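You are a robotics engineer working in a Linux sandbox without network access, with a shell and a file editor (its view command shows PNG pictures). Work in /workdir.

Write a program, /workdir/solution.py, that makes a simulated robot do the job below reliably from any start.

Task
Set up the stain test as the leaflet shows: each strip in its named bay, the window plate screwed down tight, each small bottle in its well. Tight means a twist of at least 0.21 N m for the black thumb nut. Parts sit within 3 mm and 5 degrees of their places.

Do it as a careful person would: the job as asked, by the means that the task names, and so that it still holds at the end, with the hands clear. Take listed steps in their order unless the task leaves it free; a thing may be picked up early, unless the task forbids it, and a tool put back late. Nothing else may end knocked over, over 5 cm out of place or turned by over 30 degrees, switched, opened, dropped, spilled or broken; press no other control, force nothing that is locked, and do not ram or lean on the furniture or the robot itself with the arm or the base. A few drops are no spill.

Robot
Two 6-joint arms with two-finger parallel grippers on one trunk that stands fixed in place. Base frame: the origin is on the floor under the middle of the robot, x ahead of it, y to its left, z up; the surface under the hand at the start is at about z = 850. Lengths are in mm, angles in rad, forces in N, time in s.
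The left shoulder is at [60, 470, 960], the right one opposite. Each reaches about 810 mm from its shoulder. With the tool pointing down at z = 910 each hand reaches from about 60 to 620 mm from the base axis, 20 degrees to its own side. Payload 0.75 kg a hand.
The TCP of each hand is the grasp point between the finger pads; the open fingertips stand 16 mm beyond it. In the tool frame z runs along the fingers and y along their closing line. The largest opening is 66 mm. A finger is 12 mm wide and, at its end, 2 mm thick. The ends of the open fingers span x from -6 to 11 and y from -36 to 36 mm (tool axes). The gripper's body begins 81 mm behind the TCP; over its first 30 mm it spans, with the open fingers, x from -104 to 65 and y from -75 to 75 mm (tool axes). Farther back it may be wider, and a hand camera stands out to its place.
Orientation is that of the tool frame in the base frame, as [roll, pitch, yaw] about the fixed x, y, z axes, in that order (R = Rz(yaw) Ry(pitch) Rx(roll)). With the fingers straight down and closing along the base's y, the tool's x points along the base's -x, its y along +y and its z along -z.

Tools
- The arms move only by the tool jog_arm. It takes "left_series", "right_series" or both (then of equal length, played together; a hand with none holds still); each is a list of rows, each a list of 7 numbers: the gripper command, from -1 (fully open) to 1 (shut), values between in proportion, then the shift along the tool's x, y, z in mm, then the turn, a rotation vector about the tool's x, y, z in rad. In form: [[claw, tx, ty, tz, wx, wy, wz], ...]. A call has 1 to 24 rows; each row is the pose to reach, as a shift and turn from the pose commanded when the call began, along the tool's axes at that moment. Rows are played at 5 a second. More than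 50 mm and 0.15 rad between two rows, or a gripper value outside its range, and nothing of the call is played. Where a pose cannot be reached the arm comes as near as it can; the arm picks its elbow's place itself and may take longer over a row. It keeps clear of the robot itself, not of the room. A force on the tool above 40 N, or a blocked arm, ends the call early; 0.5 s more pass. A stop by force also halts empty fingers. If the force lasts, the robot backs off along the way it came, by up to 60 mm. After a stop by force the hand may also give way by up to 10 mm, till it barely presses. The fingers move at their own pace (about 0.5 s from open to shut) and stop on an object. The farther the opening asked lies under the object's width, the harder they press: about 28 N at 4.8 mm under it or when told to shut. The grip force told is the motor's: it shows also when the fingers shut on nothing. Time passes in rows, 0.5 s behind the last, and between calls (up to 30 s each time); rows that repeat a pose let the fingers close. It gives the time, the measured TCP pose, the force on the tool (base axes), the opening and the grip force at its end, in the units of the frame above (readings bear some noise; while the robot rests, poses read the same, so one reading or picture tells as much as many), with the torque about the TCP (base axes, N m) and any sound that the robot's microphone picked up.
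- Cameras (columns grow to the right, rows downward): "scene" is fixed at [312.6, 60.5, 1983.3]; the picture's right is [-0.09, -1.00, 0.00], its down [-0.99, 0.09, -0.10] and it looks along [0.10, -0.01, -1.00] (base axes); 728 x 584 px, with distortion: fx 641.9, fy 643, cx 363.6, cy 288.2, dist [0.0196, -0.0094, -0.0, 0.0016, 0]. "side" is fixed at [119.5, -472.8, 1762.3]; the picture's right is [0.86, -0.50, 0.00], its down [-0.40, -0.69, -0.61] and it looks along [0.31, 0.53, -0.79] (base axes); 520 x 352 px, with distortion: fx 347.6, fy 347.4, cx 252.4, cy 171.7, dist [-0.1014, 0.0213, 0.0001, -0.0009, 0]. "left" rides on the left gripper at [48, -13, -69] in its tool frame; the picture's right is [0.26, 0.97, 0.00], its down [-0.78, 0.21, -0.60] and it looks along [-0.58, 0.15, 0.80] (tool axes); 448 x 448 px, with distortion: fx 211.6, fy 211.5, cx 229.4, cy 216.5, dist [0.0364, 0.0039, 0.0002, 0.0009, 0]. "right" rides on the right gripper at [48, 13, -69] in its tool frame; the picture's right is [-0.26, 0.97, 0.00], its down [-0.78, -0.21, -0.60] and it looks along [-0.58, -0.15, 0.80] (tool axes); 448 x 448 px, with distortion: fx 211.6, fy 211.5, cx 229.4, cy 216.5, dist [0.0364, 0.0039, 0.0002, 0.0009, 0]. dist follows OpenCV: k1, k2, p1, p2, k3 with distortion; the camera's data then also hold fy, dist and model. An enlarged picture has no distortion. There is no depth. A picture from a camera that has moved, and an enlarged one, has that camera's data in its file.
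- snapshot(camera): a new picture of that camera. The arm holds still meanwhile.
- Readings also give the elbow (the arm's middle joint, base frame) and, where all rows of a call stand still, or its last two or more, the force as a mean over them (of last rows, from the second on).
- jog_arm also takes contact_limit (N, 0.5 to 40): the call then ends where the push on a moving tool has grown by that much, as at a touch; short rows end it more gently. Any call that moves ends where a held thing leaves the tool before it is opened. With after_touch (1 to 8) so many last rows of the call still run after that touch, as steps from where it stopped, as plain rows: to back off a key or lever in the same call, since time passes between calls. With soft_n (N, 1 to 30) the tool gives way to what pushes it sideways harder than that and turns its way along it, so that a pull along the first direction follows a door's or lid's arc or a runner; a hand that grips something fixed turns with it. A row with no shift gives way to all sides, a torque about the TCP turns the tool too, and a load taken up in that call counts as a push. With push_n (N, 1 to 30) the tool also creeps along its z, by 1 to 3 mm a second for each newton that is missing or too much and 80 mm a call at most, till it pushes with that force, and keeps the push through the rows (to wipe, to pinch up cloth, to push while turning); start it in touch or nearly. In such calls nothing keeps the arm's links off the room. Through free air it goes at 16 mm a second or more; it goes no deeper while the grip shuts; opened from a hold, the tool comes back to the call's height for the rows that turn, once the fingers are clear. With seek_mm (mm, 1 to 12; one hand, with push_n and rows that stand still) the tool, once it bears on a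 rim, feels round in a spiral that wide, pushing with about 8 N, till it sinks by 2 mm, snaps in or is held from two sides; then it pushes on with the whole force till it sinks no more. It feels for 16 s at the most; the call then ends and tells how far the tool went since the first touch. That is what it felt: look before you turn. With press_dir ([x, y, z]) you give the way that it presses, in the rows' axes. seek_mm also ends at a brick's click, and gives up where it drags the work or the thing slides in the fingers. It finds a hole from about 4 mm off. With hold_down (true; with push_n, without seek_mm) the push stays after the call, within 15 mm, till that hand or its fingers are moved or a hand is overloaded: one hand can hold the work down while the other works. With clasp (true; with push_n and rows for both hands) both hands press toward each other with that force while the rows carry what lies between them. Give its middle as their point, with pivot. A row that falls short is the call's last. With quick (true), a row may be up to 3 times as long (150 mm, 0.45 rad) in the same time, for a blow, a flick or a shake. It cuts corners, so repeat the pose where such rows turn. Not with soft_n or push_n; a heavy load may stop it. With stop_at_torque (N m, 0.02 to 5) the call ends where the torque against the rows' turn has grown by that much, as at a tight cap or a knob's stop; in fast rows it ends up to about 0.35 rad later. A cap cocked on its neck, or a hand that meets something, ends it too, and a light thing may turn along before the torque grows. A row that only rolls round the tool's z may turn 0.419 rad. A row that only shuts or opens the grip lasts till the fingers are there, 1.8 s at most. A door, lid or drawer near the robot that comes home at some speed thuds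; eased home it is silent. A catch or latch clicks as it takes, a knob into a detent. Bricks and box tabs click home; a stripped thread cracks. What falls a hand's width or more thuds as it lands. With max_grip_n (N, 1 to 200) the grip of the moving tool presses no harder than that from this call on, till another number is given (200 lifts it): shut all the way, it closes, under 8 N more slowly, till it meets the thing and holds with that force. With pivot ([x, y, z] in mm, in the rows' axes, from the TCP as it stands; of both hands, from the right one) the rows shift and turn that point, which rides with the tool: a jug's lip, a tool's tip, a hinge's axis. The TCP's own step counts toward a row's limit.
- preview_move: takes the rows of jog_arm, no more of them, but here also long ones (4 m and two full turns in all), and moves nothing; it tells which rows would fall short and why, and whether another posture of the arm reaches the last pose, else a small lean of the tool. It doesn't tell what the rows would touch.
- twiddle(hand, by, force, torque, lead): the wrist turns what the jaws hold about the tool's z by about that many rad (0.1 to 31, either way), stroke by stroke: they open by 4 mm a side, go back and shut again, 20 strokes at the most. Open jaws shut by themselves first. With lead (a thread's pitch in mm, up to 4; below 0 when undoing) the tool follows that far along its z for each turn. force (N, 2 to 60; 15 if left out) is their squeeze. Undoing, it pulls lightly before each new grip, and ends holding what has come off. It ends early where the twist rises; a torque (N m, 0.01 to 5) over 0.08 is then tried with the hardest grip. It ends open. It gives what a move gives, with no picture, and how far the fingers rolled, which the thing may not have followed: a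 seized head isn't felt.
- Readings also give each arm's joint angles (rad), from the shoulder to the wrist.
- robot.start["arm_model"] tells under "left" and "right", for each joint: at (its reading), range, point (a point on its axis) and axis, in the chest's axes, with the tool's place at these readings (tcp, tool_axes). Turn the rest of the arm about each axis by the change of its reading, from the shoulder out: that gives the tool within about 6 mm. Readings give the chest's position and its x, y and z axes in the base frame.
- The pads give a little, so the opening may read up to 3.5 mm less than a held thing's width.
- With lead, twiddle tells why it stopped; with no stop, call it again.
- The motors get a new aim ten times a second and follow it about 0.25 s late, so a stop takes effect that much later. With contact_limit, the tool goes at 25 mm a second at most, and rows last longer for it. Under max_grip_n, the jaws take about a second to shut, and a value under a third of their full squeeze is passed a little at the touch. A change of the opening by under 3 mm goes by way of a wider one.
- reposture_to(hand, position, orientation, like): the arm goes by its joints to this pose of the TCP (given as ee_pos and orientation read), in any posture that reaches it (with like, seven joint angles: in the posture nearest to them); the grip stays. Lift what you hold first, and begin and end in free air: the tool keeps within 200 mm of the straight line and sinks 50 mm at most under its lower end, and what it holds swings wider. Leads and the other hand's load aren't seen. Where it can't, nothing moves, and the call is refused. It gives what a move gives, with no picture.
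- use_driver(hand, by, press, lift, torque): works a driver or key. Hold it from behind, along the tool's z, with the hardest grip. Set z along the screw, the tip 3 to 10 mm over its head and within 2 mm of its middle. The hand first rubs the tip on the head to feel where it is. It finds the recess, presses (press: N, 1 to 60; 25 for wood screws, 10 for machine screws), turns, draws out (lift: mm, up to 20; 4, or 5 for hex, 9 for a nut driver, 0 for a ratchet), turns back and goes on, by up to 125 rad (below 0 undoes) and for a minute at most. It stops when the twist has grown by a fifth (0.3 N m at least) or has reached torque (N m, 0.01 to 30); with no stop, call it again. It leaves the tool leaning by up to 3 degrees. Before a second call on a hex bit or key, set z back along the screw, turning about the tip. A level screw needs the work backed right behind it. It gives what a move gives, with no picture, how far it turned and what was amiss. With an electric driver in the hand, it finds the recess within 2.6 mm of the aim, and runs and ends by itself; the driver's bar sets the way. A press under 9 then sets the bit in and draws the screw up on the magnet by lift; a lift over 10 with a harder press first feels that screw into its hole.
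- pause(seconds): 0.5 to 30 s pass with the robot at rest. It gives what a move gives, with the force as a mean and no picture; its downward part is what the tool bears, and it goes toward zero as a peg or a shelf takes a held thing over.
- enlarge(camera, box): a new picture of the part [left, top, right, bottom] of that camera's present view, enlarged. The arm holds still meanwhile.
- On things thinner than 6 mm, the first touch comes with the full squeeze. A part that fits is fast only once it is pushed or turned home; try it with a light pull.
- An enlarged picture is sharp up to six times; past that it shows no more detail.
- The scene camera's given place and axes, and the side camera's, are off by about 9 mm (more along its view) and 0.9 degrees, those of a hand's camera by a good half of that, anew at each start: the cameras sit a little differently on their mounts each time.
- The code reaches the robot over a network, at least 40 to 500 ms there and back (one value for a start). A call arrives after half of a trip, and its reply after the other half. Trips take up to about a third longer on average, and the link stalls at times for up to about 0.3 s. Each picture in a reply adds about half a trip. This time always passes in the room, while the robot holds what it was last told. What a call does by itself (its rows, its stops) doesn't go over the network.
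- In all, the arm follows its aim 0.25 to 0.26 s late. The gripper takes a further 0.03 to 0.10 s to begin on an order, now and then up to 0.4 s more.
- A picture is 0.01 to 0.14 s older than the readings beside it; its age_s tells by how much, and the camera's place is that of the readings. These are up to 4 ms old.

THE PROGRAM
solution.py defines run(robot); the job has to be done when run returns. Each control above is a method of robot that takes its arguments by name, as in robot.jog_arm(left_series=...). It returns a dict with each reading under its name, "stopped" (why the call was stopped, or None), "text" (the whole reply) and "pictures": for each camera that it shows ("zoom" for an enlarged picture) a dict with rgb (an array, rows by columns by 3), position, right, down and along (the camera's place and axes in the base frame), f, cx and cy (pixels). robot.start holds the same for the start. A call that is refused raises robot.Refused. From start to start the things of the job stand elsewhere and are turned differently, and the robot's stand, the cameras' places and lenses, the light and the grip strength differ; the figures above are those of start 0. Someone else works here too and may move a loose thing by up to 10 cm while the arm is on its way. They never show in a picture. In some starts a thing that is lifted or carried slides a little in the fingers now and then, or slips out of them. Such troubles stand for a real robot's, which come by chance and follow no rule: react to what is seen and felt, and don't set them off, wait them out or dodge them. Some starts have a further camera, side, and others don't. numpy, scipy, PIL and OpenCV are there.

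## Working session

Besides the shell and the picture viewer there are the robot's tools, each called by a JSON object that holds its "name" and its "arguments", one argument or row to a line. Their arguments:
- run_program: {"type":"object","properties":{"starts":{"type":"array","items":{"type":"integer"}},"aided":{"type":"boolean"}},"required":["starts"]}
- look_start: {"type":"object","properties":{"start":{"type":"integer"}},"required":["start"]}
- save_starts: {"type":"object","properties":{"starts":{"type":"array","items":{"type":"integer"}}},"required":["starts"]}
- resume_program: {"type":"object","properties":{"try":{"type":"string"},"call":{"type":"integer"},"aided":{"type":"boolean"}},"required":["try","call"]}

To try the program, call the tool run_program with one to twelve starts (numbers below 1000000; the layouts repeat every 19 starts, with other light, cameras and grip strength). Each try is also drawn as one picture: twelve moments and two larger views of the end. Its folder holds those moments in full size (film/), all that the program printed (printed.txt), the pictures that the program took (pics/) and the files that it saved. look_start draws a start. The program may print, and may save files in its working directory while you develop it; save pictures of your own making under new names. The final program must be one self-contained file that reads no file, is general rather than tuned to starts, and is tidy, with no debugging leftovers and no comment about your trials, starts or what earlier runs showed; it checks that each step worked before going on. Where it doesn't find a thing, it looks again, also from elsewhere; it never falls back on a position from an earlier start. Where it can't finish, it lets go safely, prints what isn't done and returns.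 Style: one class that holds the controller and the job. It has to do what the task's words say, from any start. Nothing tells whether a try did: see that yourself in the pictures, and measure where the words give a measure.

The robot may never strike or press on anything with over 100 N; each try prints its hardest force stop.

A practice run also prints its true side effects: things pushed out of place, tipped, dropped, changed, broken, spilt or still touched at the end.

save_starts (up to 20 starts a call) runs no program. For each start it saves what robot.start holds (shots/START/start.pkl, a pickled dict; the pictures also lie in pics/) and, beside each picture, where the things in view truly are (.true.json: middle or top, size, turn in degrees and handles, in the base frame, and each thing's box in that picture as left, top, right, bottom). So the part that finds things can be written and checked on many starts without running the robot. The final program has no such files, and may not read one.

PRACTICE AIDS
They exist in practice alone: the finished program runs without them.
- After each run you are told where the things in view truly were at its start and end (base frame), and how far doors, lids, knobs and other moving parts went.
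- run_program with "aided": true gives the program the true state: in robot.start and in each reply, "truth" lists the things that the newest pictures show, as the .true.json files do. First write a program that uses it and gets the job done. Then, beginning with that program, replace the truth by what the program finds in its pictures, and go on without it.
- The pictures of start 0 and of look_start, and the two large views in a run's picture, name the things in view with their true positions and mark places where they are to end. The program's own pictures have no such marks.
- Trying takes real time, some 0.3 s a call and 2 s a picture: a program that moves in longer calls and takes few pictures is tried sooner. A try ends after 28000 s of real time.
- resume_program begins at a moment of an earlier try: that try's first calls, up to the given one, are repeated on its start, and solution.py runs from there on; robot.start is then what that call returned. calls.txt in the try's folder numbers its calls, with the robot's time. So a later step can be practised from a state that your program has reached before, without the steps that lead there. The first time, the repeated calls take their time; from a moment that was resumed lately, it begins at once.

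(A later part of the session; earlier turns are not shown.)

```bash
cd /workdir; cat src/g_survey.py src/h0_head.py src/h1_move.py
```

```text
# ---------------------------------------------------------------- finding things by their colour

# Against the table: log red over green, log blue over green and log green, then the tolerances of hue and of light.
TINTS = dict(plastic=(0.3, -0.32, 0.1, 0.13, 0.45), pine=(0.45, -0.64, 0.25, 0.14, 0.4),
             composite=(0.63, -0.68, -0.3, 0.14, 0.35), metal=(0.29, -0.29, 0.05, 0.17, 0.8),
             black=(0.28, -0.25, -1.05, 0.2, 0.55), red=(1.35, -0.48, -0.9, 0.55, 0.8),
             yellow=(0.5, -1.6, 0.05, 0.65, 0.8), wood=(0.48, -0.62, 0.35, 0.2, 0.6), paper=(0.25, -0.22, 0.9, 0.16, 0.5))
CELL = 3.0
TABLE_GRID = np.mgrid[170:860:CELL, -720:720:CELL].transpose(1, 2, 0)


def table_grid(z):
    return np.dstack([TABLE_GRID, np.full(TABLE_GRID.shape[:2], z)])


def tints(view):
    """The colour of each pixel against that of the table near by."""
    light = np.log(view.smooth + 6)
    blueness = light[..., 2] - light[..., 0]
    table = ((blueness > np.percentile(blueness, 95) - 0.22) & (view.smooth[..., 2] > 50)).astype(np.float32)
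    near = lambda image: cv2.blur(cv2.blur(image, (61, 61)), (61, 61))
    overall = 0.01 * np.median(light[table > 0], 0)
    d = light - (near(light * table[..., None]) + overall) / (near(table)[..., None] + 0.01)
    return np.dstack([d[..., 0] - d[..., 1], d[..., 2] - d[..., 1], d[..., 1]]).astype(np.float32)


def marks_of(tint, material):
    """How much each pixel looks like a material, from 0 to 1."""
    *middle, hue, light = TINTS[material]
    return (1 / (1 + (((tint - middle) / [hue, hue, light]) ** 2).sum(-1) ** 3)).astype(np.float32)


def covered(view, bodies):
    """The pixels that bodies take up."""
    mask = np.zeros(view.rgb.shape[:2], np.uint8)
    for shape, pose in bodies:
        for part in shape:
            pixels, depth = project(view, apply(pose, part.corners))
            if depth.min() > 10:
                cv2.fillConvexPoly(mask, cv2.convexHull(pixels.round().astype(np.int32)), 1)
    return mask > 0


def marks_at(view, marks, points):
    pixels, depth = project(view, points)
    return sample(marks, pixels) * (in_view(view, pixels) & (depth > 0))


def footprints(view, marks, size, heights, table, count=4):
    """Where on the table an upright box of that size, reaching over heights, best covers the marks and leaves none beside it.

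    Gives score, x, y and yaw for the best few places."""
    plan, reach = np.min([marks_at(view, marks, table_grid(z)) for z in heights], 0), int((norm(size) / 2 + 15) / CELL)
    cells = CELL * np.mgrid[-reach:reach + 1, -reach:reach + 1].transpose(1, 2, 0)
    yaws = np.linspace(0, np.pi, 1 + int(abs(size[0] - size[1]) / 30) * 4 + 12 * (abs(size[0] - size[1]) > 10), False)
    scores = []
    for yaw in yaws:
        beyond = (np.abs(cells @ rot_z(yaw)[:2, :2]) - np.divide(size, 2)).max(-1)
        inside, beside = beyond < -1.5, (beyond > 3) & (beyond < 14)
        kernel = (inside / inside.sum() - beside / beside.sum()).astype(np.float32)
        scores.append(cv2.filter2D(plan, -1, kernel, borderType=cv2.BORDER_CONSTANT))
    best, yaw = np.max(scores, 0) * table, yaws[np.argmax(scores, 0)]
    peaks = np.argwhere((best == ndimage.maximum_filter(best, int(min(size) / CELL))) & (best > 0.2))
    return sorted(((best[i, j], *TABLE_GRID[i, j], yaw[i, j]) for i, j in peaks), reverse=True)[:count]


def bare_table(view, tint):
    """For each cell of the table's grid, how far the table is bare round it."""
    bare = (tint[..., 1] - tint[..., 0] > -0.3).astype(np.float32)
    return CELL * ndimage.distance_transform_edt(np.pad(marks_at(view, bare, table_grid(TABLE)) > 0.5, 1))[1:-1, 1:-1]


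def table_top(bare):
    """The cells of the grid that lie on the table, bare or not."""
    top = np.zeros(bare.shape, np.uint8)
    cv2.fillConvexPoly(top, cv2.convexHull(np.argwhere(bare > 15)[:, ::-1].astype(np.int32)), 1)
    return ndimage.binary_dilation(top, iterations=5)


def leaflet_offset(view, tint, plank_pose):
    """How far to the plank's left the middle of the leaflet stands."""
    x, y = np.mgrid[115:175:4, -600:601:4]
    paper = marks_at(view, marks_of(tint, "paper"), apply(plank_pose, np.dstack([x, y, (x - 105) * 1.35]))).mean(0)
    return y[0, np.convolve(np.minimum(paper, 0.4), np.r_[-np.ones(8), np.ones(105), -np.ones(8)], "same").argmax()]

# ---------------------------------------------------------------- the controller and the job

# For each joint: half the band in which friction holds it, the least step worth making, the size of a free step
# (rad), its stiffness (N mm a rad) and how far a radian of it moves the hand (mm).
BAND = np.array([2.5, 19, 5, 1.5, 1.5, 1]) / 1000
SLACK = np.array([0.8, 2.5, 3, 1.5, 1.5, 2]) / 1000
EASE = np.array([10, 6, 8, 15, 15, 20]) / 1000
STIFFNESS = np.array([80, 100, 220, 12, 35, 10]) * 1000.0
LEVERS = np.array([650, 650, 500, 300, 300, 280])
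PARKED = {hand: np.array([-1.6 * side, -0.47, 1.87, 0, 1.72, 0]) for hand, side in SIDE.items()}
STANDING = spread([0.5, 0.5, 0.01], [0.01, 0.01, 0.15])


class Setback(Exception):
    """A step did not go as planned."""


class Blocked(Setback):
    """No arm can get at a thing."""


class StainTest:
    def __init__(self, robot):
        self.robot, self.reading = robot, robot.start
        self.arms = [self.new_arm(hand) for hand in HANDS]
        self.plank, self.rest = make_thing("plank", plank_shape()), make_thing("plate rest", rest_shape())
        self.plate, self.nuts = make_plate(), [make_nut(), make_nut()]
        self.strips = [make_strip(material) for material in BAYS]
        self.bottles = [make_bottle("ketchup", "red"), make_bottle("mustard", "yellow")]
        self.loose = [self.plate, *self.bottles, *self.strips, *self.nuts]
        self.bench, self.bare, self.last_sight, self.camera_fixes, self.screwed_down = [], None, None, {}, False
        self.random = np.random.default_rng(0)

    def new_arm(self, hand):
        T = forward(hand, self.joints(hand))
        mount = inv(T) @ make_view(self.reading["pictures"][hand]).pose
        return Record(hand=hand, errors=np.zeros(30), cov=np.diag(ERROR_SPREAD ** 2), seen_at=self.joints(hand),
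                      given_mount=mount, mount=mount, aim=T, bias=np.array([0, -20, -2, 0, 0, 0]) / 1000,
                      grip=-1.0, load=None, in_hand=None, calibrated=False)

    # ------------------------------------------------------------ readings

    def call(self, name, **arguments):
        try:
            reply = getattr(self.robot, name)(**arguments)
        except self.robot.Refused as refusal:
            raise Setback(f"the robot refused {name}: {refusal}") from None
        if "left_ee_pos" in reply:
            self.reading = reply
        for arm in self.arms:
            if arm.load and self.opening(arm) < 3:
                thing, arm.load = arm.load, None
                thing.pose, thing.doubtful = None, True
                raise Setback(f"the {thing.name} has slipped out of the fingers")
        return reply

    def joints(self, hand):
        """The motors' angles, from the tool's pose, which is read more finely than they are."""
        R = Rotation.from_euler("xyz", self.reading[hand + "_orientation"]).as_matrix()
        return inverse(hand, frame(R, self.reading[hand + "_ee_pos"]))

    def tool(self, arm):
        return true_tool(arm, self.joints(arm.hand))

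    def opening(self, arm):
        return self.reading[arm.hand + "_gripper_width"]

    def lead(self, arm):
        """How far the joints' aims lie ahead of the joints."""
        return inverse(arm.hand, arm.aim) - self.joints(arm.hand)

    def holder(self, thing):
        return next((arm for arm in self.arms if arm.load is thing), None)

    def pose_of(self, thing):
        arm = self.holder(thing)
        return self.tool(arm) @ arm.in_hand if arm else thing.pose

    def known(self, *but):
        things = [self.plank, self.rest, *self.loose]
        return [t for t in things if t.pose is not None and not any(t is other for other in but)]

    # ------------------------------------------------------------ moving

    def send(self, arm, aims, hold=1, **options):
        """Plays the tool's aims as rows. Tells whether a stop on torque ended them; other stops are setbacks."""
        rows, last = [], arm.aim
        for aim in aims:
            step = gap(last, aim)
            n = int(max(norm(step[:3]) / 48, norm(step[3:]) / 0.145)) + 1
            rows += [blend(last, aim, (i + 1) / n) for i in range(n)]
            last = aim
        rows += [last] * hold
        while rows:
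            count = 24 if len(rows) <= 24 else 20
            part, rows = rows[:count], rows[count:]
            series = [np.r_[arm.grip, T[:3, 3], rot_log(T[:3, :3])].tolist() for T in inv(arm.aim) @ part]
            stopped = self.call("jog_arm", **{arm.hand + "_series": series}, **options)["stopped"]
            arm.aim = forward(arm.hand, self.joints(arm.hand)) if stopped else part[-1]
            if stopped and "stop_at_torque" in options and "torque" in stopped:
                return True
            if stopped:
                raise Setback(f"the {arm.hand} arm was stopped: {stopped}")
        return False

    def anchor(self, arm):
        """Sets the arm's aim anew where it stands, so that the program and the robot agree on it."""
        aim = forward(arm.hand, np.maximum(self.joints(arm.hand) + arm.bias, JOINT_LOW - 0.1))
        self.call("reposture_to", hand=arm.hand, position=aim[:3, 3].tolist(),
                  orientation=Rotation.from_matrix(aim[:3, :3]).as_euler("xyz").tolist(),
                  like=list(self.reading[arm.hand + "_joint angles"]))
        arm.aim = aim

    def grip(self, arm, opening):
        arm.grip = grip_for(opening)
        self.send(arm, [], hold=2)

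    def swing(self, arm, postures):
        """Goes by the joints through postures."""
        aims, last, q = [], inverse(arm.hand, arm.aim), self.joints(arm.hand)
        for posture in postures:
            goal = posture + arm.bias + BAND * np.sign(posture - q)
            n = int(np.abs((goal - last) * LEVERS).max() / 38) + 1
            aims += list(forward(arm.hand, np.linspace(last, goal, n + 1)[[*range(1, n + 1), n]]))
            last, q = goal, posture
        self.send(arm, aims)
        if np.abs(self.lead(arm) - arm.bias).max() > 0.08:
            raise Setback(f"the {arm.hand} arm did not get where it was sent")

    def line(self, arm, *poses, step=8, push=None, free=True, **options):
        """Goes straight through poses, each joint's aim leading it by its friction; with push, bearing with that force."""
        last = q = self.joints(arm.hand)
        lead, aims, start = self.lead(arm) if push is None else arm.bias, [], self.tool(arm)
        for T in poses:
            d = gap(start, T)
            n = int(max(norm(d[:3]), 200 * norm(d[3:])) / step) + 1
            for goal in motor_angles(arm, np.array([blend(start, T, (i + 1) / n) for i in range(n)])):
                if leeway(goal).min() < -0.1:
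                    raise Setback(f"the {arm.hand} arm can't reach that far")
                moves = np.abs(goal - last) > SLACK
                lead, last = np.where(moves, arm.bias + BAND * np.sign(goal - last), lead), np.where(moves, goal, last)
                if push is None:
                    aims.append(last + lead)
                else:
                    lead[1], last = arm.bias[1] + BAND[1], goal
                    aims.append(last + lead + jacobian(arm.hand, goal)[:3].T @ push / STIFFNESS)
            start = T
        tight = self.send(arm, forward(arm.hand, np.array(aims)), **options)
        if free and push is None:
            self.learn(arm, lead, last != q)
        return tight

    def learn(self, arm, expected, moved):
        """Corrects each joint's bias from where it came to rest in free air."""
        lead, at_edge = self.lead(arm), np.abs(expected - arm.bias) > 0.95 * BAND
        bias = arm.bias + 0.7 * np.where(at_edge & moved, lead - expected, 0)
        arm.bias = np.clip(np.clip(bias, lead - 1.3 * BAND - 0.002, lead + 1.3 * BAND + 0.002), -0.06, 0.06)

    def settle(self, arm, T, mm=1.0, deg=0.5, tries=3, step=10):
        """Goes straight to T and trims the joints till the tool is that near it."""
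        self.line(arm, T, step=step)
        scale = np.array([mm, mm, max(mm, 2), max(deg, 1) * DEG, max(deg, 1) * DEG, deg * DEG])
        for _ in range(tries):
            q, miss = self.joints(arm.hand), gap(self.tool(arm), T) / scale
            if np.abs(miss).max() < 1:
                break
            J = jacobian(arm.hand, q) / scale[:, None]
            change = np.linalg.solve(J.T @ J + np.diag(1 / EASE ** 2), J.T @ miss)
            moves, lead = np.abs(change) > SLACK, arm.bias + BAND * np.sign(change)
            self.send(arm, [forward(arm.hand, q + np.where(moves, change + lead, self.lead(arm)))])
            self.learn(arm, lead, moves)

    def raised(self, arm, T, height):
        """The pose above T from which the shoulder alone brings the tool down to it."""
        q = motor_angles(arm, T)
        q[1] += height / jacobian(arm.hand, q)[2, 1]
        return true_tool(arm, q)

    def rise(self, arm, height=RISE):
        """Lifts the tool straight up, as far as the arm reaches."""
        T = self.tool(arm)
        up = shifted(T, height * UP)
        if leeway(motor_angles(arm, up)).min() < 0:
            up = self.raised(arm, T, height)
        lead = np.where(np.arange(6) == 1, arm.bias - BAND, self.lead(arm))
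        self.send(arm, [forward(arm.hand, self.joints(arm.hand) + lead)])
        self.line(arm, up, step=12)

    def obstacles(self, arm, *but, margin=0.0):
        """What an arm has to keep clear of: shapes, poses and margins."""
        other = next(a for a in self.arms if a is not arm)
        centres, radii = arm_balls(other, self.joints(other.hand)[None], self.tool(other)[None], OPENING)
        bodies = self.bench + [(block((centres[0] - radii[:, None]).min(0), (centres[0] + radii[:, None]).max(0)), np.eye(4))]
        bodies += [(block(at - [80, 80, 200], at + [80, 80, 40]), np.eye(4)) for at in SHOULDER.values()]
        return ([(shape, pose, margin) for shape, pose in bodies]
                + [(t.shape, t.pose, margin + (0 if t.mounted or t is self.plank else 3))
                   for t in self.known(arm.load, *but)])

    def detours(self, start, goal):
        """Ways between two postures, as lists of postures between them, the shorter ones first."""
        def lifted(q, by, scatter=0.0):
            q = q + by * np.array([0, -1.2, 0.5, 0, 0.7, 0]) + scatter * self.random.normal(size=6) * [1, 0.5, 1, 1, 1, 1]
            return np.clip(q, JOINT_LOW + 0.05, JOINT_HIGH - 0.05)

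        yield []
        for by in (0.08, 0.16, 0.26, 0.4, 0.6):
            yield from ([lifted((start + goal) / 2, by)], [lifted(start, by)], [lifted(goal, by)],
                        [lifted(start, by), lifted(goal, by)])
        for by in np.linspace(0.1, 0.6, 80):
            yield [lifted(q, by * self.random.uniform(0.3, 1), by / 3) for q in (start, (start + goal) / 2, goal)]

    def travel(self, arm, goal):
        """Goes to a posture by a way on which the arm and its load keep their distance from everything."""
        self.anchor(arm)
        start, effects = self.joints(arm.hand), error_effects(arm, goal)[:3]
        doubt = 2 * np.sqrt(np.linalg.eigvalsh(effects @ arm.cov @ effects.T)[-1])
        obstacles = self.obstacles(arm, margin=max(0.0, doubt - 10))
        load = apply(arm.in_hand, arm.load.outline) if arm.load else np.zeros((0, 3))
        best, least = None, np.inf
        for between in self.detours(start, goal):
            way = [start, *between, goal]
            q = np.vstack([np.linspace(a, b, int(np.abs((b - a) * LEVERS).max() / 18) + 2) for a, b in zip(way, way[1:])])
            centres, radii = arm_balls(arm, q, true_tool(arm, q), self.opening(arm), load)
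            room = gaps(centres, radii, obstacles)
            wanted = np.minimum(22, np.min([room[i] + 0.25 * norm(centres - centres[i], axis=-1) for i in (0, -1)], 0))
            short = (wanted - room).max()
            if short < least:
                best, least = way[1:], short
            if short < 2:
                break
        if least > 12:
            raise Setback(f"no clear way for the {arm.hand} arm")
        self.swing(arm, best)

    def park(self, arm):
        if np.abs(self.joints(arm.hand) - PARKED[arm.hand]).max() > 0.1:
            self.travel(arm, PARKED[arm.hand])
```

```bash
cd /workdir; cat src/h2_see.py src/h3_plan.py
```

```text
    # ------------------------------------------------------------ seeing

    def backdrop(self, *but):
        """The bodies that may hide a thing or lie behind it in a picture."""
        return ([(t.shape, self.pose_of(t)) for t in self.known(*but)] + self.bench[:1]
                + [(finger_shape(self.opening(arm)), self.tool(arm)) for arm in self.arms])

    def hand_view(self, arm):
        """A picture from the hand at rest. The arm's local errors grow unsure with the way gone since the last one."""
        for _ in range(4):
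            view, q = make_view(self.call("snapshot", camera=arm.hand)["pictures"][arm.hand]), self.joints(arm.hand)
            if norm((forward(arm.hand, q) @ arm.given_mount - view.pose)[:3, 3]) < 1.2:
                break
            self.call("pause", seconds=0.6)
        keep, scale = np.exp(-np.abs((q - arm.seen_at) * LEVERS).sum() / 800), np.ones(30)
        scale[LOCAL], arm.seen_at = keep, q
        arm.errors, arm.cov = arm.errors * scale, arm.cov * np.outer(scale, scale)
        arm.cov[LOCAL, LOCAL] += np.diag(ERROR_SPREAD[LOCAL] ** 2) * (1.05 - keep ** 2)
        view.pose = self.tool(arm) @ arm.mount
        return view

    def relocate(self, thing, pose):
        if thing is self.plank:
            for part in self.loose:
                if part.mounted:
                    part.pose = pose @ inv(thing.pose) @ part.pose
        thing.pose = pose

    def observe(self, arm, view, thing, cov):
        """Fits a thing in the hand's picture, and shares what is amiss between its pose and the arm's errors."""
        T, centre = self.tool(arm), thing.pose[:3, 3]
        J = move_twist(T[:3, 3], centre) @ error_effects(arm, self.joints(arm.hand))
        both = cov + J @ arm.cov @ J.T
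        parts = [thing] + [strip for strip in self.strips if strip.mounted and thing is self.plank]
        found = fit([view], [(part.shape, part.pose) for part in parts], self.backdrop(*parts), centre, both)
        if found.share < 0.55 or found.count < 15:
            return False
        gain, seen = arm.cov @ J.T @ inv(both), inv(found.D @ thing.pose) @ T
        arm.errors, arm.cov = arm.errors - gain @ found.twist, arm.cov - gain @ (both - found.cov) @ gain.T
        self.relocate(thing, motion(cov @ inv(both) @ found.twist, centre) @ thing.pose)
        arm.errors[LOCAL] += gap(self.tool(arm), thing.pose @ seen)
        view.pose = self.tool(arm) @ arm.mount
        return True

    def see_plank(self, arm):
        """Takes a picture from the hand and fits the plank in it, unless little of the plank is in sight."""
        view = self.hand_view(arm)
        view.sight = len(outline_samples(view, [(self.plank.shape, self.plank.pose)], self.backdrop(self.plank)).points)
        if not self.observe(arm, view, self.plank, STANDING) and view.sight > 40:
            if not self.observe(arm, view, self.plank, 400 * STANDING):
                raise Setback("the plank is not where it was")
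        return view

    def see_load(self, arm, view):
        """Measures how the load lies between the pads, where it can only slide and pivot; small moves are likelier."""
        thing, T, best, most = arm.load, self.tool(arm), None, 0.45
        pose, pads = T @ arm.in_hand, apply(T, [4.8, 0, 8])
        guesses = [(0, 0, 0.4, 0), (0, 0, 2, 0.08), (0, 0, 7, 0.15)]
        guesses += [(slide, 0, 4, 0.15) for slide in np.arange(9, apply(pose, thing.corners)[:, 2].max() - pads[2], 9)]
        guesses += [(0, pivot * side, 5, 0.2) for pivot in (15, 30, 45, 60) for side in (1, -1)]
        for slide, pivot, mm, handicap in guesses:
            if most > min(0.8, 0.95 - handicap):
                break
            guess = motion(np.r_[-slide * UP, pivot * DEG * T[:3, 1]], pads) @ pose
            found = fit([view], [(thing.shape, guess)], self.backdrop(thing), pads,
                        turned(spread([mm, 0.25, mm], [0.25, 1.6 * mm, 0.15]), T[:3, :3]), tries=2)
            if found.share - handicap > most:
                best, most = found.D @ guess, found.share - handicap
        if best is not None:
            arm.in_hand = inv(T) @ best
        return best is not None

    def look_at(self, arm, target, distance, turn=0.0):
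        """Brings the hand's camera to face target from that far or farther, the hand turned by about turn."""
        away, arm.grip = target - SHOULDER[arm.hand], grip_for(OPENING)
        ways = np.array(list(product(np.arange(-45, 46, 15), np.arange(-20, 31, 10)))) * DEG
        T = np.array([frame(rot_z(np.arctan2(away[1], away[0]) + yaw) @ rot([0, -lean, 0]) @ DOWN) for yaw, lean in ways])
        for distance in np.arange(distance, 450, 40):
            poses = shifted(T, target - T[:, :3, :3] @ apply(arm.mount, [0, 0, distance]))
            cost = strain(arm, poses) + crowding(arm, poses, OPENING, self.obstacles(arm, margin=distance / 10), [0])
            if np.isfinite(cost.min()):
                return self.travel(arm, motor_angles(arm, poses[(cost + ((ways[:, 0] - turn) / 0.3) ** 2).argmin()]))
        raise Blocked(f"the {arm.hand} hand can't get a view")

    def see_fingers(self, arm):
        """Learns from the fingers in its picture where the hand's camera really sits."""
        view, fingers = self.hand_view(arm), finger_shape(self.opening(arm))
        best, most = None, 0.75
        for depth in (0, 6, -6, 12, -12, 18, -18):
            view.pose = arm.given_mount @ flat(0, 0, depth)
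            found = fit([view], [(fingers, np.eye(4))], [], view.pose[:3, 3], spread(4.5, 0.35))
            if found.share > most:
                best, most = inv(found.D) @ view.pose, found.share
            if most > 0.9:
                break
        if best is None:
            raise Setback(f"the {arm.hand} camera does not show the fingers clearly")
        arm.mount = best

    def calibrate(self, arm):
        """Learns an arm's errors from three looks at the plank."""
        for y, distance, turn in ((110, 320, self.random.uniform(-0.2, 0.2)), (60, 230, 0.6), (130, 190, -0.6)):
            self.look_at(arm, apply(self.plank.pose, [0, SIDE[arm.hand] * y, PLANK_TOP]), distance, turn)
            if arm.mount is arm.given_mount:
                self.see_fingers(arm)
            self.see_plank(arm)
        arm.calibrated = True
        self.park(arm)

    def guesses(self, view, tint, thing, others):
        """Poses at which a view may show a thing: where it last was, and where its colour lies."""
        if thing.pose is not None:
            yield thing.pose
        marks = marks_of(tint, thing.material)
        if thing is self.plank:
            marks = np.max([marks, marks_of(tint, "red"), marks_of(tint, "yellow"), 0.6 * marks_of(tint, "black")], 0)
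        else:
            marks = marks * ~covered(view, others)
        part = thing.shape[0]
        z = TABLE + self.rest.size[2] * (thing is self.plate)
        heights = z + part.centre[2] + np.array([0, part.half[2]])
        for _, x, y, yaw in footprints(view, marks, 2 * part.half[:2], heights, table_top(self.bare)):
            yield from (flat(x, y, z, yaw + turn) for turn in ((0, np.pi) if thing is self.plank else (0,)))

    def search(self, view, tint, thing, others):
        """The pose that best explains a thing's colour and outline in a view, or None."""
        cov = spread([6, 6, 15], [0.7, 0.7, 4]) if thing is self.plank else spread([5, 5, 0.1], [0.1, 0.1, 6])
        best, most = None, 0.55
        for pose in self.guesses(view, tint, thing, others):
            found = fit([view], [(thing.shape, pose)], others, pose[:3, 3], cov, tries=2)
            if found.share > most:
                best, most = found.D @ pose, found.share
            if most > 0.82:
                break
        return best

    def fixed_view(self, camera):
        """A picture from a fixed camera, and its tints. The plank tells the first time where the camera really sits."""
        view = make_view(self.call("snapshot", camera=camera)["pictures"][camera])
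        view.pose, tint = self.camera_fixes.get(camera, np.eye(4)) @ view.pose, tints(view)
        if self.bare is None:
            self.bare = bare_table(view, tint)
        if camera not in self.camera_fixes:
            seen = self.search(view, tint, self.plank, [])
            if seen is None:
                raise Setback(f"the {camera} camera does not show the plank")
            if self.plank.pose is None:
                self.plank.pose = flat(*seen[:2, 3], TABLE, yaw_of(seen))
            self.camera_fixes[camera] = self.plank.pose @ inv(seen)
            view.pose = self.camera_fixes[camera] @ view.pose
        if not self.bench:
            self.bench = bench(self.plank.pose, leaflet_offset(view, tint, self.plank.pose))
        return view, tint

    def other_views(self):
        """Pictures of the table from elsewhere than above: from the side, if there is such a camera, and from the hands."""
        if "side" in self.robot.start["pictures"]:
            yield self.fixed_view("side")
        for arm in self.arms:
            for x, y in ((-60, 130), (-60, 400), (100, 350)):
                self.look_at(arm, apply(self.plank.pose, [x, SIDE[arm.hand] * y, 0]), 370)
                view = self.hand_view(arm)
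                yield view, tints(view)
            self.park(arm)

    def survey(self):
        """Parks the arms, and finds the plank and every thing that can still move."""
        for arm in self.arms:
            self.park(arm)
        view, tint = self.fixed_view("scene")
        self.bare = bare_table(view, tint)
        seen = self.search(view, tint, self.plank, [(t.shape, t.pose) for t in self.loose if t.mounted])
        if seen is not None and norm((seen - self.plank.pose)[:2, 3]) + 200 * abs(yaw_of(seen @ inv(self.plank.pose))) > 9:
            self.relocate(self.plank, flat(*seen[:2, 3], TABLE, yaw_of(seen)))
        for thing in self.loose:
            if not thing.mounted and not thing.doubtful:
                self.find(view, tint, thing)
        if not all(arm.calibrated for arm in self.arms):
            return
        for thing in sorted(self.loose, key=lambda thing: thing.mounted):
            if thing.doubtful or (thing.mounted and not self.stays_put(view, thing)):
                self.track_down(thing, view, tint)
        self.last_sight = view

    def find(self, view, tint, thing):
        """Finds a thing where it was, or standing elsewhere on the table."""
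        thing.pose = self.search(view, tint, thing, self.backdrop(thing))
        thing.doubtful = thing.pose is None
        if thing is self.plate and not thing.doubtful and abs(thing.pose[2, 3] - TABLE - self.rest.size[2]) < 1:
            self.rest.pose = shifted(thing.pose, -self.rest.size[2] * UP)

    def stays_put(self, view, thing):
        """Whether a mounted thing is held in its place, or else is still seen there."""
        held = [(self.strips, self.plate.mounted), ([self.plate], any(nut.mounted for nut in self.nuts)), (self.nuts, thing.turns > 1)]
        return (any(fast and any(thing is t for t in things) for things, fast in held)
                or fit([view], [(thing.shape, thing.pose)], self.backdrop(thing), thing.pose[:3, 3], spread([2, 2, 0.1], 0.5)).share > 0.4)

    def lying_guesses(self, view, marks, thing):
        """Poses in which a thing may have come to lie where a view shows marks, the best marked first."""
        others, guesses = [(t.shape, t.pose) for t in self.known(thing)], []
        for rest in thing.rests:
            size, height = np.ptp(apply(rest, thing.shape[0].corners), axis=0), TABLE + apply(rest, thing.centre)[2]
            for score, x, y, yaw in footprints(view, marks, size[:2], [height, height + size[2] / 2], table_top(self.bare)):
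                sight = (view.pose[:3, 3] - [x, y, height]) / (view.pose[2, 3] - height)
                for turn, level in product(np.arange(0, 360, 180 if size.max() > 40 else 45) * DEG, (None, 0, 60)):
                    pose = lying = flat(x, y, TABLE, yaw + turn) @ rest
                    for _ in range(0 if level is None else 2):
                        lying = fallen(thing, shifted(pose, level * sight), others)
                        level = apply(lying, thing.centre)[2] - height
                    if not any(alike(thing, lying, other) for _, other in guesses):
                        guesses.append((score, lying))
        return [pose for _, pose in sorted(guesses, key=lambda guess: -guess[0])]

    def look_round(self, target):
        """Two pictures of a place from different sides, by the nearer hand that can get them."""
        views = []
        for arm in sorted(self.arms, key=lambda arm: norm(SHOULDER[arm.hand] - target)):
            for turn in (0.7, -0.7)[len(views):]:
                with suppress(Blocked):
                    self.look_at(arm, target, 190, turn)
                    views.append(self.see_plank(arm))
                    views[-1].fingers = finger_shape(self.opening(arm)), self.tool(arm)
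            self.park(arm)
        return views

    def inspect(self, thing, guesses):
        """The pose, among guesses at one place or near the best of them, that the hand's pictures bear out, or None."""
        views = self.look_round(apply(guesses[0], thing.centre))
        others = self.backdrop(thing) + [view.fingers for view in views]

        def judged(pose, cov, handicap):
            found = fit(views, [(thing.shape, pose)], others, apply(pose, thing.centre), cov, tries=2)
            return found.share * min(1, found.count / 50) - handicap, found.D @ pose

        if not views:
            return None
        ranked = sorted((judged(pose, spread([6, 6, 1], [0.7, 0.7, 10]), 0) for pose in guesses), key=lambda r: -r[0])
        most, best = ranked[0]
        for i in range(40):
            if most > 0.85 or (most > 0.72 and i >= 8):
                break
            pose = best if i % 2 else ranked[i // 2 % min(4, len(ranked))][1]
            shake = self.random.normal(size=6) * [3, 3, 6, 0.2, 0.2, 0.1] * (i >= 8)
            most, best = max((most, best), judged(motion(shake, apply(pose, thing.centre)) @ pose, spread(7, 10), 0.06),
                             key=lambda r: r[0])
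        return best if most > 0.62 else None

    def track_down(self, thing, view, tint):
        """Finds a thing that may lie anywhere and anyhow: by its colour on the table, by what has changed elsewhere."""
        last, thing.pose, thing.mounted, thing.doubtful = thing.pose, None, False, True
        changes = np.abs(view.smooth - (self.last_sight or view).smooth).max(-1)
        changes, elsewhere = np.clip(changes / 16 - 0.5, 0, 1).astype(np.float32), self.other_views()
        while view:
            marks = np.where(covered(view, self.backdrop()), changes, marks_of(tint, thing.material))
            guesses = self.lying_guesses(view, marks, thing) + [last] * (last is not None)
            while guesses:
                near = [norm(apply(pose - guesses[0], thing.centre)) < 45 for pose in guesses]
                thing.pose = self.inspect(thing, list(compress(guesses, near)))
                if thing.pose is not None:
                    thing.doubtful = False
                    return self.note_seat(thing, thing.pose)
                guesses = list(compress(guesses, np.logical_not(near)))
            (view, tint), changes, last = next(elsewhere, (None, None)), np.float32(0), None
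        raise Setback(f"the {thing.name} is not to be seen")

    # ------------------------------------------------------------ planning carries

    def spots(self, thing, near, rest=np.eye(4)):
        """Poses at which a thing can be set down for a while, at those places on the table that near picks."""
        cells = TABLE_GRID[::7, ::7][self.bare[::7, ::7] > thing.size[1] / 2 + 8]
        yaws = np.arange(0, 360, 30) if tilt_of(rest) else np.arange(24 // len(thing.variants)) * 15
        poses = np.reshape([flat(x, y, TABLE, yaw * DEG) @ rest for x, y in cells[near(cells)] for yaw in yaws], (-1, 4, 4))
        points = thing.outline @ np.swapaxes(poses[:, :2, :3], 1, 2) + poses[:, None, :2, 3]
        room = ndimage.map_coordinates(self.bare, np.moveaxis((points - TABLE_GRID[0, 0]) / CELL, -1, 0), order=0)
        return list(poses[room.min(1) > 12])

    def hand_over_spots(self, thing):
        """Where both arms may reach a thing: on the table, or for a strip also on the plate while that waits."""
        spots = self.spots(thing, lambda cells: np.max([norm(cells - at[:2], axis=1) for at in SHOULDER.values()], 0) < 760)
        plate = self.plate.pose
        if thing.material in BAYS and not self.plate.mounted and tilt_of(plate) < 2 * DEG:
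            spots += [plate @ flat(x, 0, self.plate.size[2]) for x in range(-75, 76, 15)]
        return spots

    def turning_spots(self, thing):
        """Open places well within an arm's reach, where a thing can be set down in any way that it can lie."""
        def open_and_handy(cells):
            room = np.minimum(ndimage.map_coordinates(self.bare, (cells - TABLE_GRID[0, 0]).T / CELL, order=0), 110)
            merits = [room - np.abs(norm(cells - at[:2], axis=1) - 440) / 2 for at in SHOULDER.values()]
            return np.concatenate([np.argsort(-merit)[:20:4] for merit in merits])

        return [spot for rest in thing.rests for spot in self.spots(thing, open_and_handy, rest)]

    def finger_room(self, thing, pose):
        """How wide the fingers open for a thing at a pose: on the plank there is little room."""
        return min(OPENING, thing.size[1] + (10 if apply(pose, thing.corners)[:, 2].min() > TABLE + 30 else 22))

    def plan(self, thing, ends):
        """The next carry of a thing toward one of the ends, or None.

        A hard carry is weighed against chains of carries in which the thing is handed over, or even turned over."""
        carry = self.first_carry(thing, ends, [], thing.spares[:0])
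        if not carry or carry.total > EXTRA_CARRY + 2 + 3 * bool(self.holder(thing)):
            spots = self.hand_over_spots(thing)
            carry = self.first_carry(thing, ends, spots, thing.spares[:0])
            if not carry or carry.total > 4 * EXTRA_CARRY:
                carry = self.first_carry(thing, ends, spots + self.turning_spots(thing), thing.spares)
        return carry

    def first_carry(self, thing, ends, spots, spares):
        """The first carry of the cheapest chain to one of the ends, with stops at spots, or None.

        The room round a spot is worked out only once the spot is part of the cheapest chain."""
        holder, rolls = self.holder(thing), thing.rolls
        grasps, grasp_costs = np.r_[thing.grasps, spares], np.r_[thing.grasp_costs, np.full(len(spares), 2.5)]
        if holder:
            grasps, grasp_costs, rolls = np.r_[grasps, [inv(holder.in_hand)]], np.r_[grasp_costs, 0], rolls[:0]
        starts = [thing.pose @ motion(np.r_[0, 0, 15 * abs(roll), roll, 0, 0], 12 * UP) for roll in rolls]
        poses, ways = starts + ends + spots, thing.variants[:, None] @ grasps
        nodes = np.split(np.arange(len(poses)), np.cumsum([len(starts), len(ends)]))
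        costs = np.array([[work_strain(arm, pose @ ways) + grasp_costs / 2 for arm in self.arms] for pose in poses])
        costs[nodes[0]] += (rolls[:, None, None, None] / (7 * DEG)) ** 2
        costs[nodes[1]] *= 1.5
        costs += USUAL_CROWDING
        obstacles, checked = [self.obstacles(arm, thing) for arm in self.arms], set()
        unchecked = set(nodes[0]) | {nodes[1][0]}
        while unchecked:
            for node, i in product(unchecked, range(2)):
                at, possible = thing.pose if node < len(starts) else poses[node], np.isfinite(costs[node, i])
                if possible.any():
                    cost = crowding(self.arms[i], poses[node] @ ways[possible], self.finger_room(thing, at),
                                    obstacles[i] + [(thing.shape, at, 0)], leave=3 * bool(holder))
                    costs[node, i][possible] += cost - USUAL_CROWDING
            checked |= unchecked
            best = costs.min(2).reshape(len(poses), -1)
            paid = best[nodes[0]].min(0, initial=np.inf)
            if holder:
                paid[(HANDS.index(holder.hand) + 1) * len(grasps) - 1] = 0
            total, carries = cheapest_chain(best, paid, nodes[1], nodes[2])
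            unchecked = {node for _, node in carries} - checked if np.isfinite(total) else set()
        if not np.isfinite(total):
            return None
        (way, end), (i, g) = carries[0], divmod(carries[0][0], len(grasps))
        variant = lambda node: thing.variants[costs[node, i, :, g].argmin()]
        carry = Record(arm=self.arms[i], grasp=grasps[g], target=poses[end] @ variant(end), last=len(carries) == 1,
                       total=total, count=len(carries))
        if not holder:
            start = best[nodes[0], way].argmin()
            carry.pose, carry.tool = thing.pose @ variant(start), poses[start] @ variant(start) @ grasps[g]
        return carry
```

```bash
cd /workdir; cat src/h4_carry.py src/h5_screw.py src/h6_job.py
```

```text
    # ------------------------------------------------------------ taking and placing

    def back_off(self, thing):
        """How far the empty hand comes in along its fingers, so as to start clear of the thing."""
        return max(BACK_OFF, thing.size[2] - 65)

    def see_target(self, arm, thing):
        """Looks from the hand at the thing that it is about to take."""
        heading = {10: 10, 24: 0.1}.get(len(thing.variants), 2) if tilt_of(thing.pose) < 20 * DEG else 3
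        if not self.observe(arm, self.hand_view(arm), thing, spread([3, 3, 0.3], [0.2, 0.2, heading])):
            thing.doubtful = True
            raise Setback(f"the {thing.name} is not where it was")

    def take(self, thing, carry):
        """Goes to a thing, looks, grips and lifts it. Tells whether it has it; if not, the carry needs a new plan."""
        arm, thing.pose = carry.arm, carry.pose
        G, opening = inv(thing.pose) @ carry.tool, self.finger_room(thing, thing.pose)
        arm.grip = grip_for(opening)
        self.travel(arm, motor_angles(arm, standoff(arm, carry.tool, self.back_off(thing))))
        self.see_target(arm, thing)
        T = (thing.pose @ G)[None]
        cost = work_strain(arm, T) + crowding(arm, T, opening, self.obstacles(arm, thing), leave=2)
        if not np.isfinite(cost[0]) or norm((T[0] - carry.tool)[:3, 3]) > 20:
            return False
        self.settle(arm, shifted(T[0], RISE * UP), mm=2.5, deg=1.5, tries=2, step=20)
        self.settle(arm, T[0], mm=1.5, deg=0.8, tries=2)
        self.see_target(arm, thing)
        if norm(gap(self.tool(arm), thing.pose @ G)[:3]) > 3.5:
            self.settle(arm, thing.pose @ G, mm=1.5, deg=0.8, tries=2)
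        self.grip(arm, 0)
        if not -4 < self.opening(arm) - np.ptp(thing.corners @ carry.grasp[:3, 1]) < 3:
            thing.doubtful = True
            raise Setback(f"the fingers did not close on the {thing.name}")
        planned = inv(carry.grasp)
        arm.in_hand = motion(gap(planned, inv(self.tool(arm)) @ thing.pose) * [1, 0, 1, 0, 1, 0], planned[:3, 3]) @ planned
        arm.load = thing
        lifted = lambda: (apply(self.pose_of(thing), thing.corners) - apply(thing.pose, thing.corners))[:, 2].min()
        for _ in range(2):
            if lifted() < RISE - 5:
                self.rise(arm, RISE + 10 - max(0, lifted()))
                self.see_load(arm, self.hand_view(arm))
        return True

    def release(self, arm):
        """Lets go of the load and lifts the hand off it."""
        thing = arm.load
        self.send(arm, [forward(arm.hand, self.joints(arm.hand) + arm.bias)])
        thing.pose, arm.load = self.pose_of(thing), None
        self.grip(arm, self.finger_room(thing, thing.pose))
        T = self.tool(arm)
        self.rise(arm)
        self.line(arm, standoff(arm, T, self.back_off(thing)), step=20)

    def hover(self, arm, target):
        """Brings the load above target, and looks before the last stretch whether it has slid in the fingers."""
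        self.travel(arm, motor_angles(arm, standoff(arm, target @ inv(arm.in_hand), self.back_off(arm.load) - 20)))
        self.see_load(arm, self.hand_view(arm))
        self.settle(arm, shifted(target @ inv(arm.in_hand), (RISE - 5) * UP), mm=2, deg=1, tries=1)

    def set_down(self, arm, target):
        """Sets the load down on a level surface for a while."""
        thing = arm.load
        self.hover(arm, target)
        view = self.hand_view(arm)
        self.see_load(arm, view)
        on_plate = apply(target, thing.corners)[:, 2].min() > TABLE + 5 and thing is not self.plate
        self.observe(arm, view, self.plate if on_plate else self.plank, STANDING)
        T = target @ inv(arm.in_hand)
        self.settle(arm, self.raised(arm, T, 10), mm=2, deg=1, tries=2)
        self.line(arm, T, push=-2.5 * UP, step=3, hold=2)
        self.release(arm)
        thing.pose = motion(gap(target, thing.pose) * [1, 1, 0, 0, 0, 1], target[:3, 3]) @ target

    def misfit(self, thing, pose):
        """How far a thing's base is from its place on the plank: sideways, and upward at its highest corner."""
        local = inv(self.plank.pose @ thing.place) @ pose
        base = thing.corners[thing.corners[:, 2] < 7] * [1, 1, 0]
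        return norm(local[:2, 3]), apply(local, base)[:, 2].max()

    def seat_strip(self, arm, target, x, y):
        """Dips one corner of a strip into its bay, slides it into the bay's corner and lays it flat."""
        dipped = motion(np.r_[0, 0, 0, -4 * y, 2 * x, 0] * DEG, np.array([50.0 * x, 25 * y, 0]))
        at = lambda inward, lean=np.eye(4): target @ flat(inward * x, inward * y, 0) @ lean @ inv(arm.in_hand)
        self.settle(arm, self.raised(arm, at(-2.5, dipped), 11), deg=0.4)
        self.line(arm, at(-2.5, dipped), push=-2 * UP, step=3)
        self.line(arm, at(4.5, dipped), at(4.5), at(1), push=-2.5 * UP, step=1.5, hold=0)
        self.line(arm, at(0), push=-5 * UP, step=1.5, hold=2)

    def lower_into(self, arm, target, depth):
        """Lowers the load by depth past the edge that guides it to target, circling where it catches on that edge."""
        T = target @ inv(arm.in_hand)
        entry = shifted(T, depth * UP)
        self.settle(arm, self.raised(arm, entry, 7), mm=0.7, deg=0.25, tries=4)
        for radius in (0, 1.5, 3):
            circle = [shifted(entry, radius * np.array([np.cos(a), np.sin(a), 0])) for a in np.arange(11) * np.pi / 4]
            self.line(arm, *circle[:11 if radius else 1], push=-2.5 * UP, step=2, hold=2)
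            if self.tool(arm)[2, 3] < entry[2, 3] - 3:
                break
        self.line(arm, T, push=-2.5 * UP, step=4, hold=2)

    def shuffle(self, arm, target):
        """Slides the load to and fro across target, bearing down, so that it drops off any ledge."""
        T = target @ inv(arm.in_hand)
        strokes = [shifted(T, 2.5 * side * np.array([x, y, 0])) for x, y in ((1, 1), (1, -1), (1, 0), (0, 1)) for side in (1, -1)]
        self.line(arm, *strokes, T, push=-3 * UP, step=2, hold=2)

    def mount(self, arm, target):
        """Puts the load in its place on the plank, lets go and checks that it sits there."""
        thing, turn = arm.load, inv(self.plank.pose) @ target
        self.hover(arm, target)
        view = self.see_plank(arm)
        if view.sight < 50 and thing is self.plate:
            self.settle(arm, shifted(self.tool(arm), -40 * self.plank.pose[:3, 0]), tries=0)
            view = self.see_plank(arm)
            self.settle(arm, shifted(self.tool(arm), 40 * self.plank.pose[:3, 0]), tries=0)
            view = self.see_plank(arm)
        for _ in range(4):
            self.see_load(arm, view)
            target, thing.attempts = self.plank.pose @ turn, thing.attempts + 1
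            if thing.material in BAYS:
                self.seat_strip(arm, target, *((-1, 1), (1, 1), (-1, -1), (1, -1))[thing.attempts % 4])
            else:
                self.lower_into(arm, target, thing.ledges[0] - thing.let_fall)
            if thing is self.plate:
                self.shuffle(arm, target)
            self.see_load(arm, self.see_plank(arm))
            aside, above = self.misfit(thing, self.pose_of(thing))
            if aside < 5 and above < 0.47 * thing.ledges[0]:
                break
            self.rise(arm, thing.ledges[0] + 12)
            view = self.see_plank(arm)
        else:
            raise Setback(f"the {thing.name} does not go into its place")
        self.release(arm)
        self.check_seat(arm, thing)

    def seated(self, thing, pose):
        """A thing's pose in its place on the plank, turned as in pose."""
        place = self.plank.pose @ thing.place
        return place @ flat(0, 0, 0, yaw_of(inv(place) @ pose))

    def note_seat(self, thing, pose):
        """Takes pose for a thing's, and notes whether it sits in its place there."""
        aside, above = self.misfit(thing, pose) if thing.place is not None else (np.inf, np.inf)
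        thing.mounted = aside < 3 and above < max(2.5, 0.4 * thing.ledges[-1]) and tilt_of(pose) < 8 * DEG
        thing.pose = self.seated(thing, pose) if thing.mounted else pose

    def check_seat(self, arm, thing):
        """Looks whether a thing sits in its place or is caught on a ledge, by those of its edges that stay in sight."""
        view, shape = self.see_plank(arm), upper_part(thing.shape, min(thing.ledges[0] + 1, thing.size[2] / 2))
        seat, best, most = self.seated(thing, thing.pose), None, 0.5
        guesses = [(seat, 0.6, 0)] + [(seat @ lift, 0.6, 0.04) for lift in caught_poses(thing)] + [(seat, 5, 0.15)]
        for pose, mm, handicap in guesses:
            found = fit([view], [(shape, pose)], self.backdrop(thing), pose[:3, 3], spread([mm, mm, mm / 2], [mm / 3, mm / 3, mm]), 1)
            if found.share - handicap > most:
                best, most = found.D @ pose, found.share - handicap
        if best is None:
            thing.doubtful = True
            raise Setback(f"the {thing.name} is not seen in its place")
        self.note_seat(thing, best)

    def carry(self, thing, ends):
        """Takes a thing, unless a hand has it, and gives the carry that brings it nearer to one of the ends."""
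        for _ in range(4):
            carry = self.plan(thing, ends)
            if carry is None:
                raise Blocked(f"no arm can carry the {thing.name}")
            if self.holder(thing):
                return carry
            for arm in self.arms:
                if arm is not carry.arm:
                    self.park(arm)
            self.take(thing, carry)
        raise Setback(f"the {thing.name} could not be taken")

    def bring(self, thing):
        """Brings a thing to its place on the plank."""
        for _ in range(9):
            if not self.holder(thing):
                self.clear_hands()
                self.survey()
            if thing.mounted:
                return
            try:
                carry = self.carry(thing, [shifted(self.plank.pose @ thing.place, thing.let_fall * UP)])
            except Blocked:
                self.make_room(thing)
                continue
            if carry.last:
                self.mount(carry.arm, carry.target)
            else:
                self.set_down(carry.arm, carry.target)
        raise Setback(f"the {thing.name} does not sit in its place")

    def clear_hands(self):
        """Sets down whatever a hand holds: near by on the table, or where it came from."""
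        for arm in self.arms:
            if arm.load:
                spots = self.spots(arm.load, lambda cells: norm(cells - self.tool(arm)[:2, 3], axis=1) < 250)
                self.set_down(arm, self.carry(arm.load, [arm.load.pose] + spots[::len(spots) // 200 + 1]).target)

    def make_room(self, thing):
        """Moves the tallest close neighbour of a thing that no hand can get at."""
        away = lambda other: norm((other.pose - thing.pose)[:2, 3])
        near = [other for other in self.loose if other is not thing and not other.mounted and away(other) < 190]
        if not near or self.holder(thing):
            raise Setback(f"no arm can carry the {thing.name}")
        other = min(near, key=lambda other: away(other) - other.size[2] / 2)
        ends = self.spots(other, lambda cells: norm(cells - thing.pose[:2, 3], axis=1) > 190)
        ends.sort(key=lambda end: norm((end - other.pose)[:2, 3]))
        carry = self.carry(other, ends[:1200 // len(other.variants)])
        self.set_down(carry.arm, carry.target)


    # ------------------------------------------------------------ screwing

    def plan_strokes(self, nut):
        """The arm, the grasp and the first and last heading for the best clockwise strokes on a nut."""
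        headings = -np.arange(40) * FLAT / 4
        T = np.array([flat(*nut.pose[:3, 3], heading) for heading in headings])[:, None] @ nut.grasps
        best, least = None, np.inf
        for arm in self.arms:
            cost, q = strain(arm, T), motor_angles(arm, T)
            possible = np.isfinite(cost)
            if not possible.any():
                continue
            cost[possible] += crowding(arm, T[possible], NUT_OPENING, self.obstacles(arm, nut), lifts=[0])
            effort = np.abs(np.roll(q, -1, 0) - q) / (FLAT / 4)
            cost = np.where(effort.max(-1) < 3, cost + 2 * effort[..., :5].max(-1), np.inf)
            for first, flats in product(range(40), range(1, 6)):
                total = cost[np.arange(first - 1, first + 4 * flats + 1) % 40].max(0) + 8 / flats
                if total.min() < least:
                    least = total.min()
                    best = Record(arm=arm, grasp=nut.grasps[total.argmin()], first=headings[first],
                                  last=headings[first] - flats * FLAT)
        if best is None:
            raise Setback("no arm can turn the thumb nut")
        return best

    def nip(self, arm, poses):
        """Turns the held nut on in small steps. It is tight once the twist is reached or forces the jaws apart."""
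        narrowest, friction = self.opening(arm), 0.06 + 0.25 * (np.pi - tilt_of(poses[0]))
        for T in poses:
            self.line(arm, T, step=30, free=False)
            twist = self.reading[arm.hand + "_moment"][2] - friction
            narrowest = min(narrowest, self.opening(arm))
            if twist > TIGHT or (twist > TIGHT / 2 and self.opening(arm) > narrowest + 0.6):
                return True
        return False

    def screw(self, nut, turns):
        """Screws a nut down, stroke by stroke, till it has made so many turns in all or is tight."""
        for arm in self.arms:
            self.park(arm)
        plan = self.plan_strokes(nut)
        arm, arm.grip = plan.arm, grip_for(NUT_OPENING)
        at = lambda heading: flat(*nut.pose[:3, 3], heading) @ plan.grasp
        arc = lambda a, b, step: [at(h) for h in np.linspace(a, b, int(abs(b - a) / step) + 2)[1:]]
        now = lambda near: near + wrap(yaw_of(self.tool(arm) @ inv(plan.grasp)) - near)
        on_flats = lambda: plan.first + 6 * DEG - (plan.first + 6 * DEG - yaw_of(nut.pose)) % FLAT
        self.travel(arm, motor_angles(arm, standoff(arm, at(on_flats()))))
        self.see_plank(arm)
        self.settle(arm, self.raised(arm, at(on_flats()), 20), mm=2, deg=1, tries=2)
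        for stroke in range(150):
            start = on_flats()
            if stroke % 4 == 0:
                self.settle(arm, at(start), mm=1.5, deg=0.8)
                self.see_plank(arm)
                self.settle(arm, at(start), mm=1.5, deg=0.8)
            self.grip(arm, 0)
            if abs(self.opening(arm) - nut.size[1]) > 3.5:
                nut.mounted = nut.turns > 1
                raise Setback("the fingers did not close on the thumb nut")
            nut.tight = nut.tight and self.nip(arm, arc(start, start - 12 * DEG, 3.1 * DEG))
            way = arc(now(start), min(plan.last, now(start)), 0.14)
            if not nut.tight and self.line(arm, *way, step=30, free=False, stop_at_torque=0.25):
                reached = now((start + plan.last) / 2)
                nut.tight = self.nip(arm, arc(reached, max(reached - 24 * DEG, plan.last - 9 * DEG), 3.1 * DEG))
            end = now((start + plan.last) / 2)
            nut.turns += (start - end) / (2 * np.pi)
            nut.pose = flat(*nut.pose[:2, 3], TABLE + max(PLATE_TOP, STUD_TOP - NUT_DROP - THREAD_PITCH * nut.turns), end)
            self.grip(arm, NUT_OPENING)
            if nut.tight or nut.turns >= turns:
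                break
            self.line(arm, *arc(end, on_flats(), 0.14), step=30)
        self.rise(arm)

    def tighten(self):
        """Runs one nut nearly down, so that the plate can't tip; then tightens both in turn till one no longer gives."""
        self.survey()
        if not all(nut.mounted for nut in self.nuts):
            return
        if not any(nut.tight for nut in self.nuts) and self.nuts[0].turns < RUN_DOWN:
            self.screw(self.nuts[0], RUN_DOWN)
        for nut in self.nuts[::-1] * 4:
            before = nut.turns
            self.screw(nut, max(before + 1, RUN_DOWN + 2.5))
            if not nut.tight:
                raise Setback("a thumb nut does not get tight")
            if nut.turns - before < 0.07 and all(nut.tight for nut in self.nuts):
                self.screwed_down = True
                return
        raise Setback("the thumb nuts keep giving")
    # ------------------------------------------------------------ the job

    def get_ready(self):
        """Lifts the hands out of the way, finds the things and learns the arms' errors."""
        if self.plank.pose is None:
            for arm in self.arms:
                self.anchor(arm)
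                self.swing(arm, [np.r_[self.joints(arm.hand)[0], PARKED[arm.hand][1:]], PARKED[arm.hand]])
        self.survey()
        for arm in self.arms:
            if not arm.calibrated:
                self.calibrate(arm)

    def bring_nut(self):
        """Sets a loose nut on the nearest free stud."""
        nuts = [nut for nut in self.nuts if self.holder(nut)]
        if not nuts:
            self.clear_hands()
            self.survey()
            nuts = [nut for nut in self.nuts if not nut.mounted]
        taken = [nut.place[1, 3] for nut in self.nuts if nut.mounted]
        places = [flat(0, y, STUD_TOP - NUT_DROP) for y in (STUD_Y, -STUD_Y) if y not in taken]
        way = lambda pair: norm((self.pose_of(pair[0]) - self.plank.pose @ pair[1])[:2, 3])
        for nut, place in sorted(product(nuts, places), key=way)[:1]:
            nut.place, nut.turns, nut.tight = place, 0.0, False
            self.bring(nut)

    def steps_left(self):
        """What is still to do, in the leaflet's order: the words for each step and the call that does it."""
        place = lambda things: [(f"the {t.name} is not in its place", partial(self.bring, t)) for t in things if not t.mounted]
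        return ([("the hands are not calibrated", self.get_ready)] * (not all(arm.calibrated for arm in self.arms))
                + place([*self.strips, self.plate])
                + [("a thumb nut is not on its stud", self.bring_nut) for nut in self.nuts if not nut.mounted]
                + [("the window plate is not screwed down tight", self.tighten)] * (not self.screwed_down)
                + place(self.bottles))

    def recover(self):
        """Takes stock after a setback, and lifts the hands away from the work."""
        with suppress(Setback):
            self.call("pause", seconds=1.0)
        for arm in self.arms:
            if np.abs(self.joints(arm.hand) - PARKED[arm.hand]).max() > 0.1 and self.plank.pose is not None:
                self.anchor(arm)
                if not arm.load and arm.grip > 0.9:
                    self.grip(arm, self.opening(arm) + 12)
                self.rise(arm)

    def withdraw(self):
        """Sets down whatever a hand still holds, and parks the arms."""
        for step in (self.clear_hands, self.clear_hands, *(partial(self.park, arm) for arm in self.arms)):
            with suppress(Setback):
                step()

    def do_job(self):
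        setbacks = Counter()
        while steps := self.steps_left():
            words, step = steps[0]
            try:
                step()
            except Setback as setback:
                setbacks[words] += 1
                if setbacks[words] > 7:
                    print(f"Giving up: {setback}.")
                    break
                print(f"Trying again: {setback}.")
                with suppress(Setback):
                    self.recover()
        self.withdraw()
        print("\n".join(f"Not done: {words}." for words, _ in steps) or "The stain test is set up.")


def run(robot):
    StainTest(robot).do_job()
```

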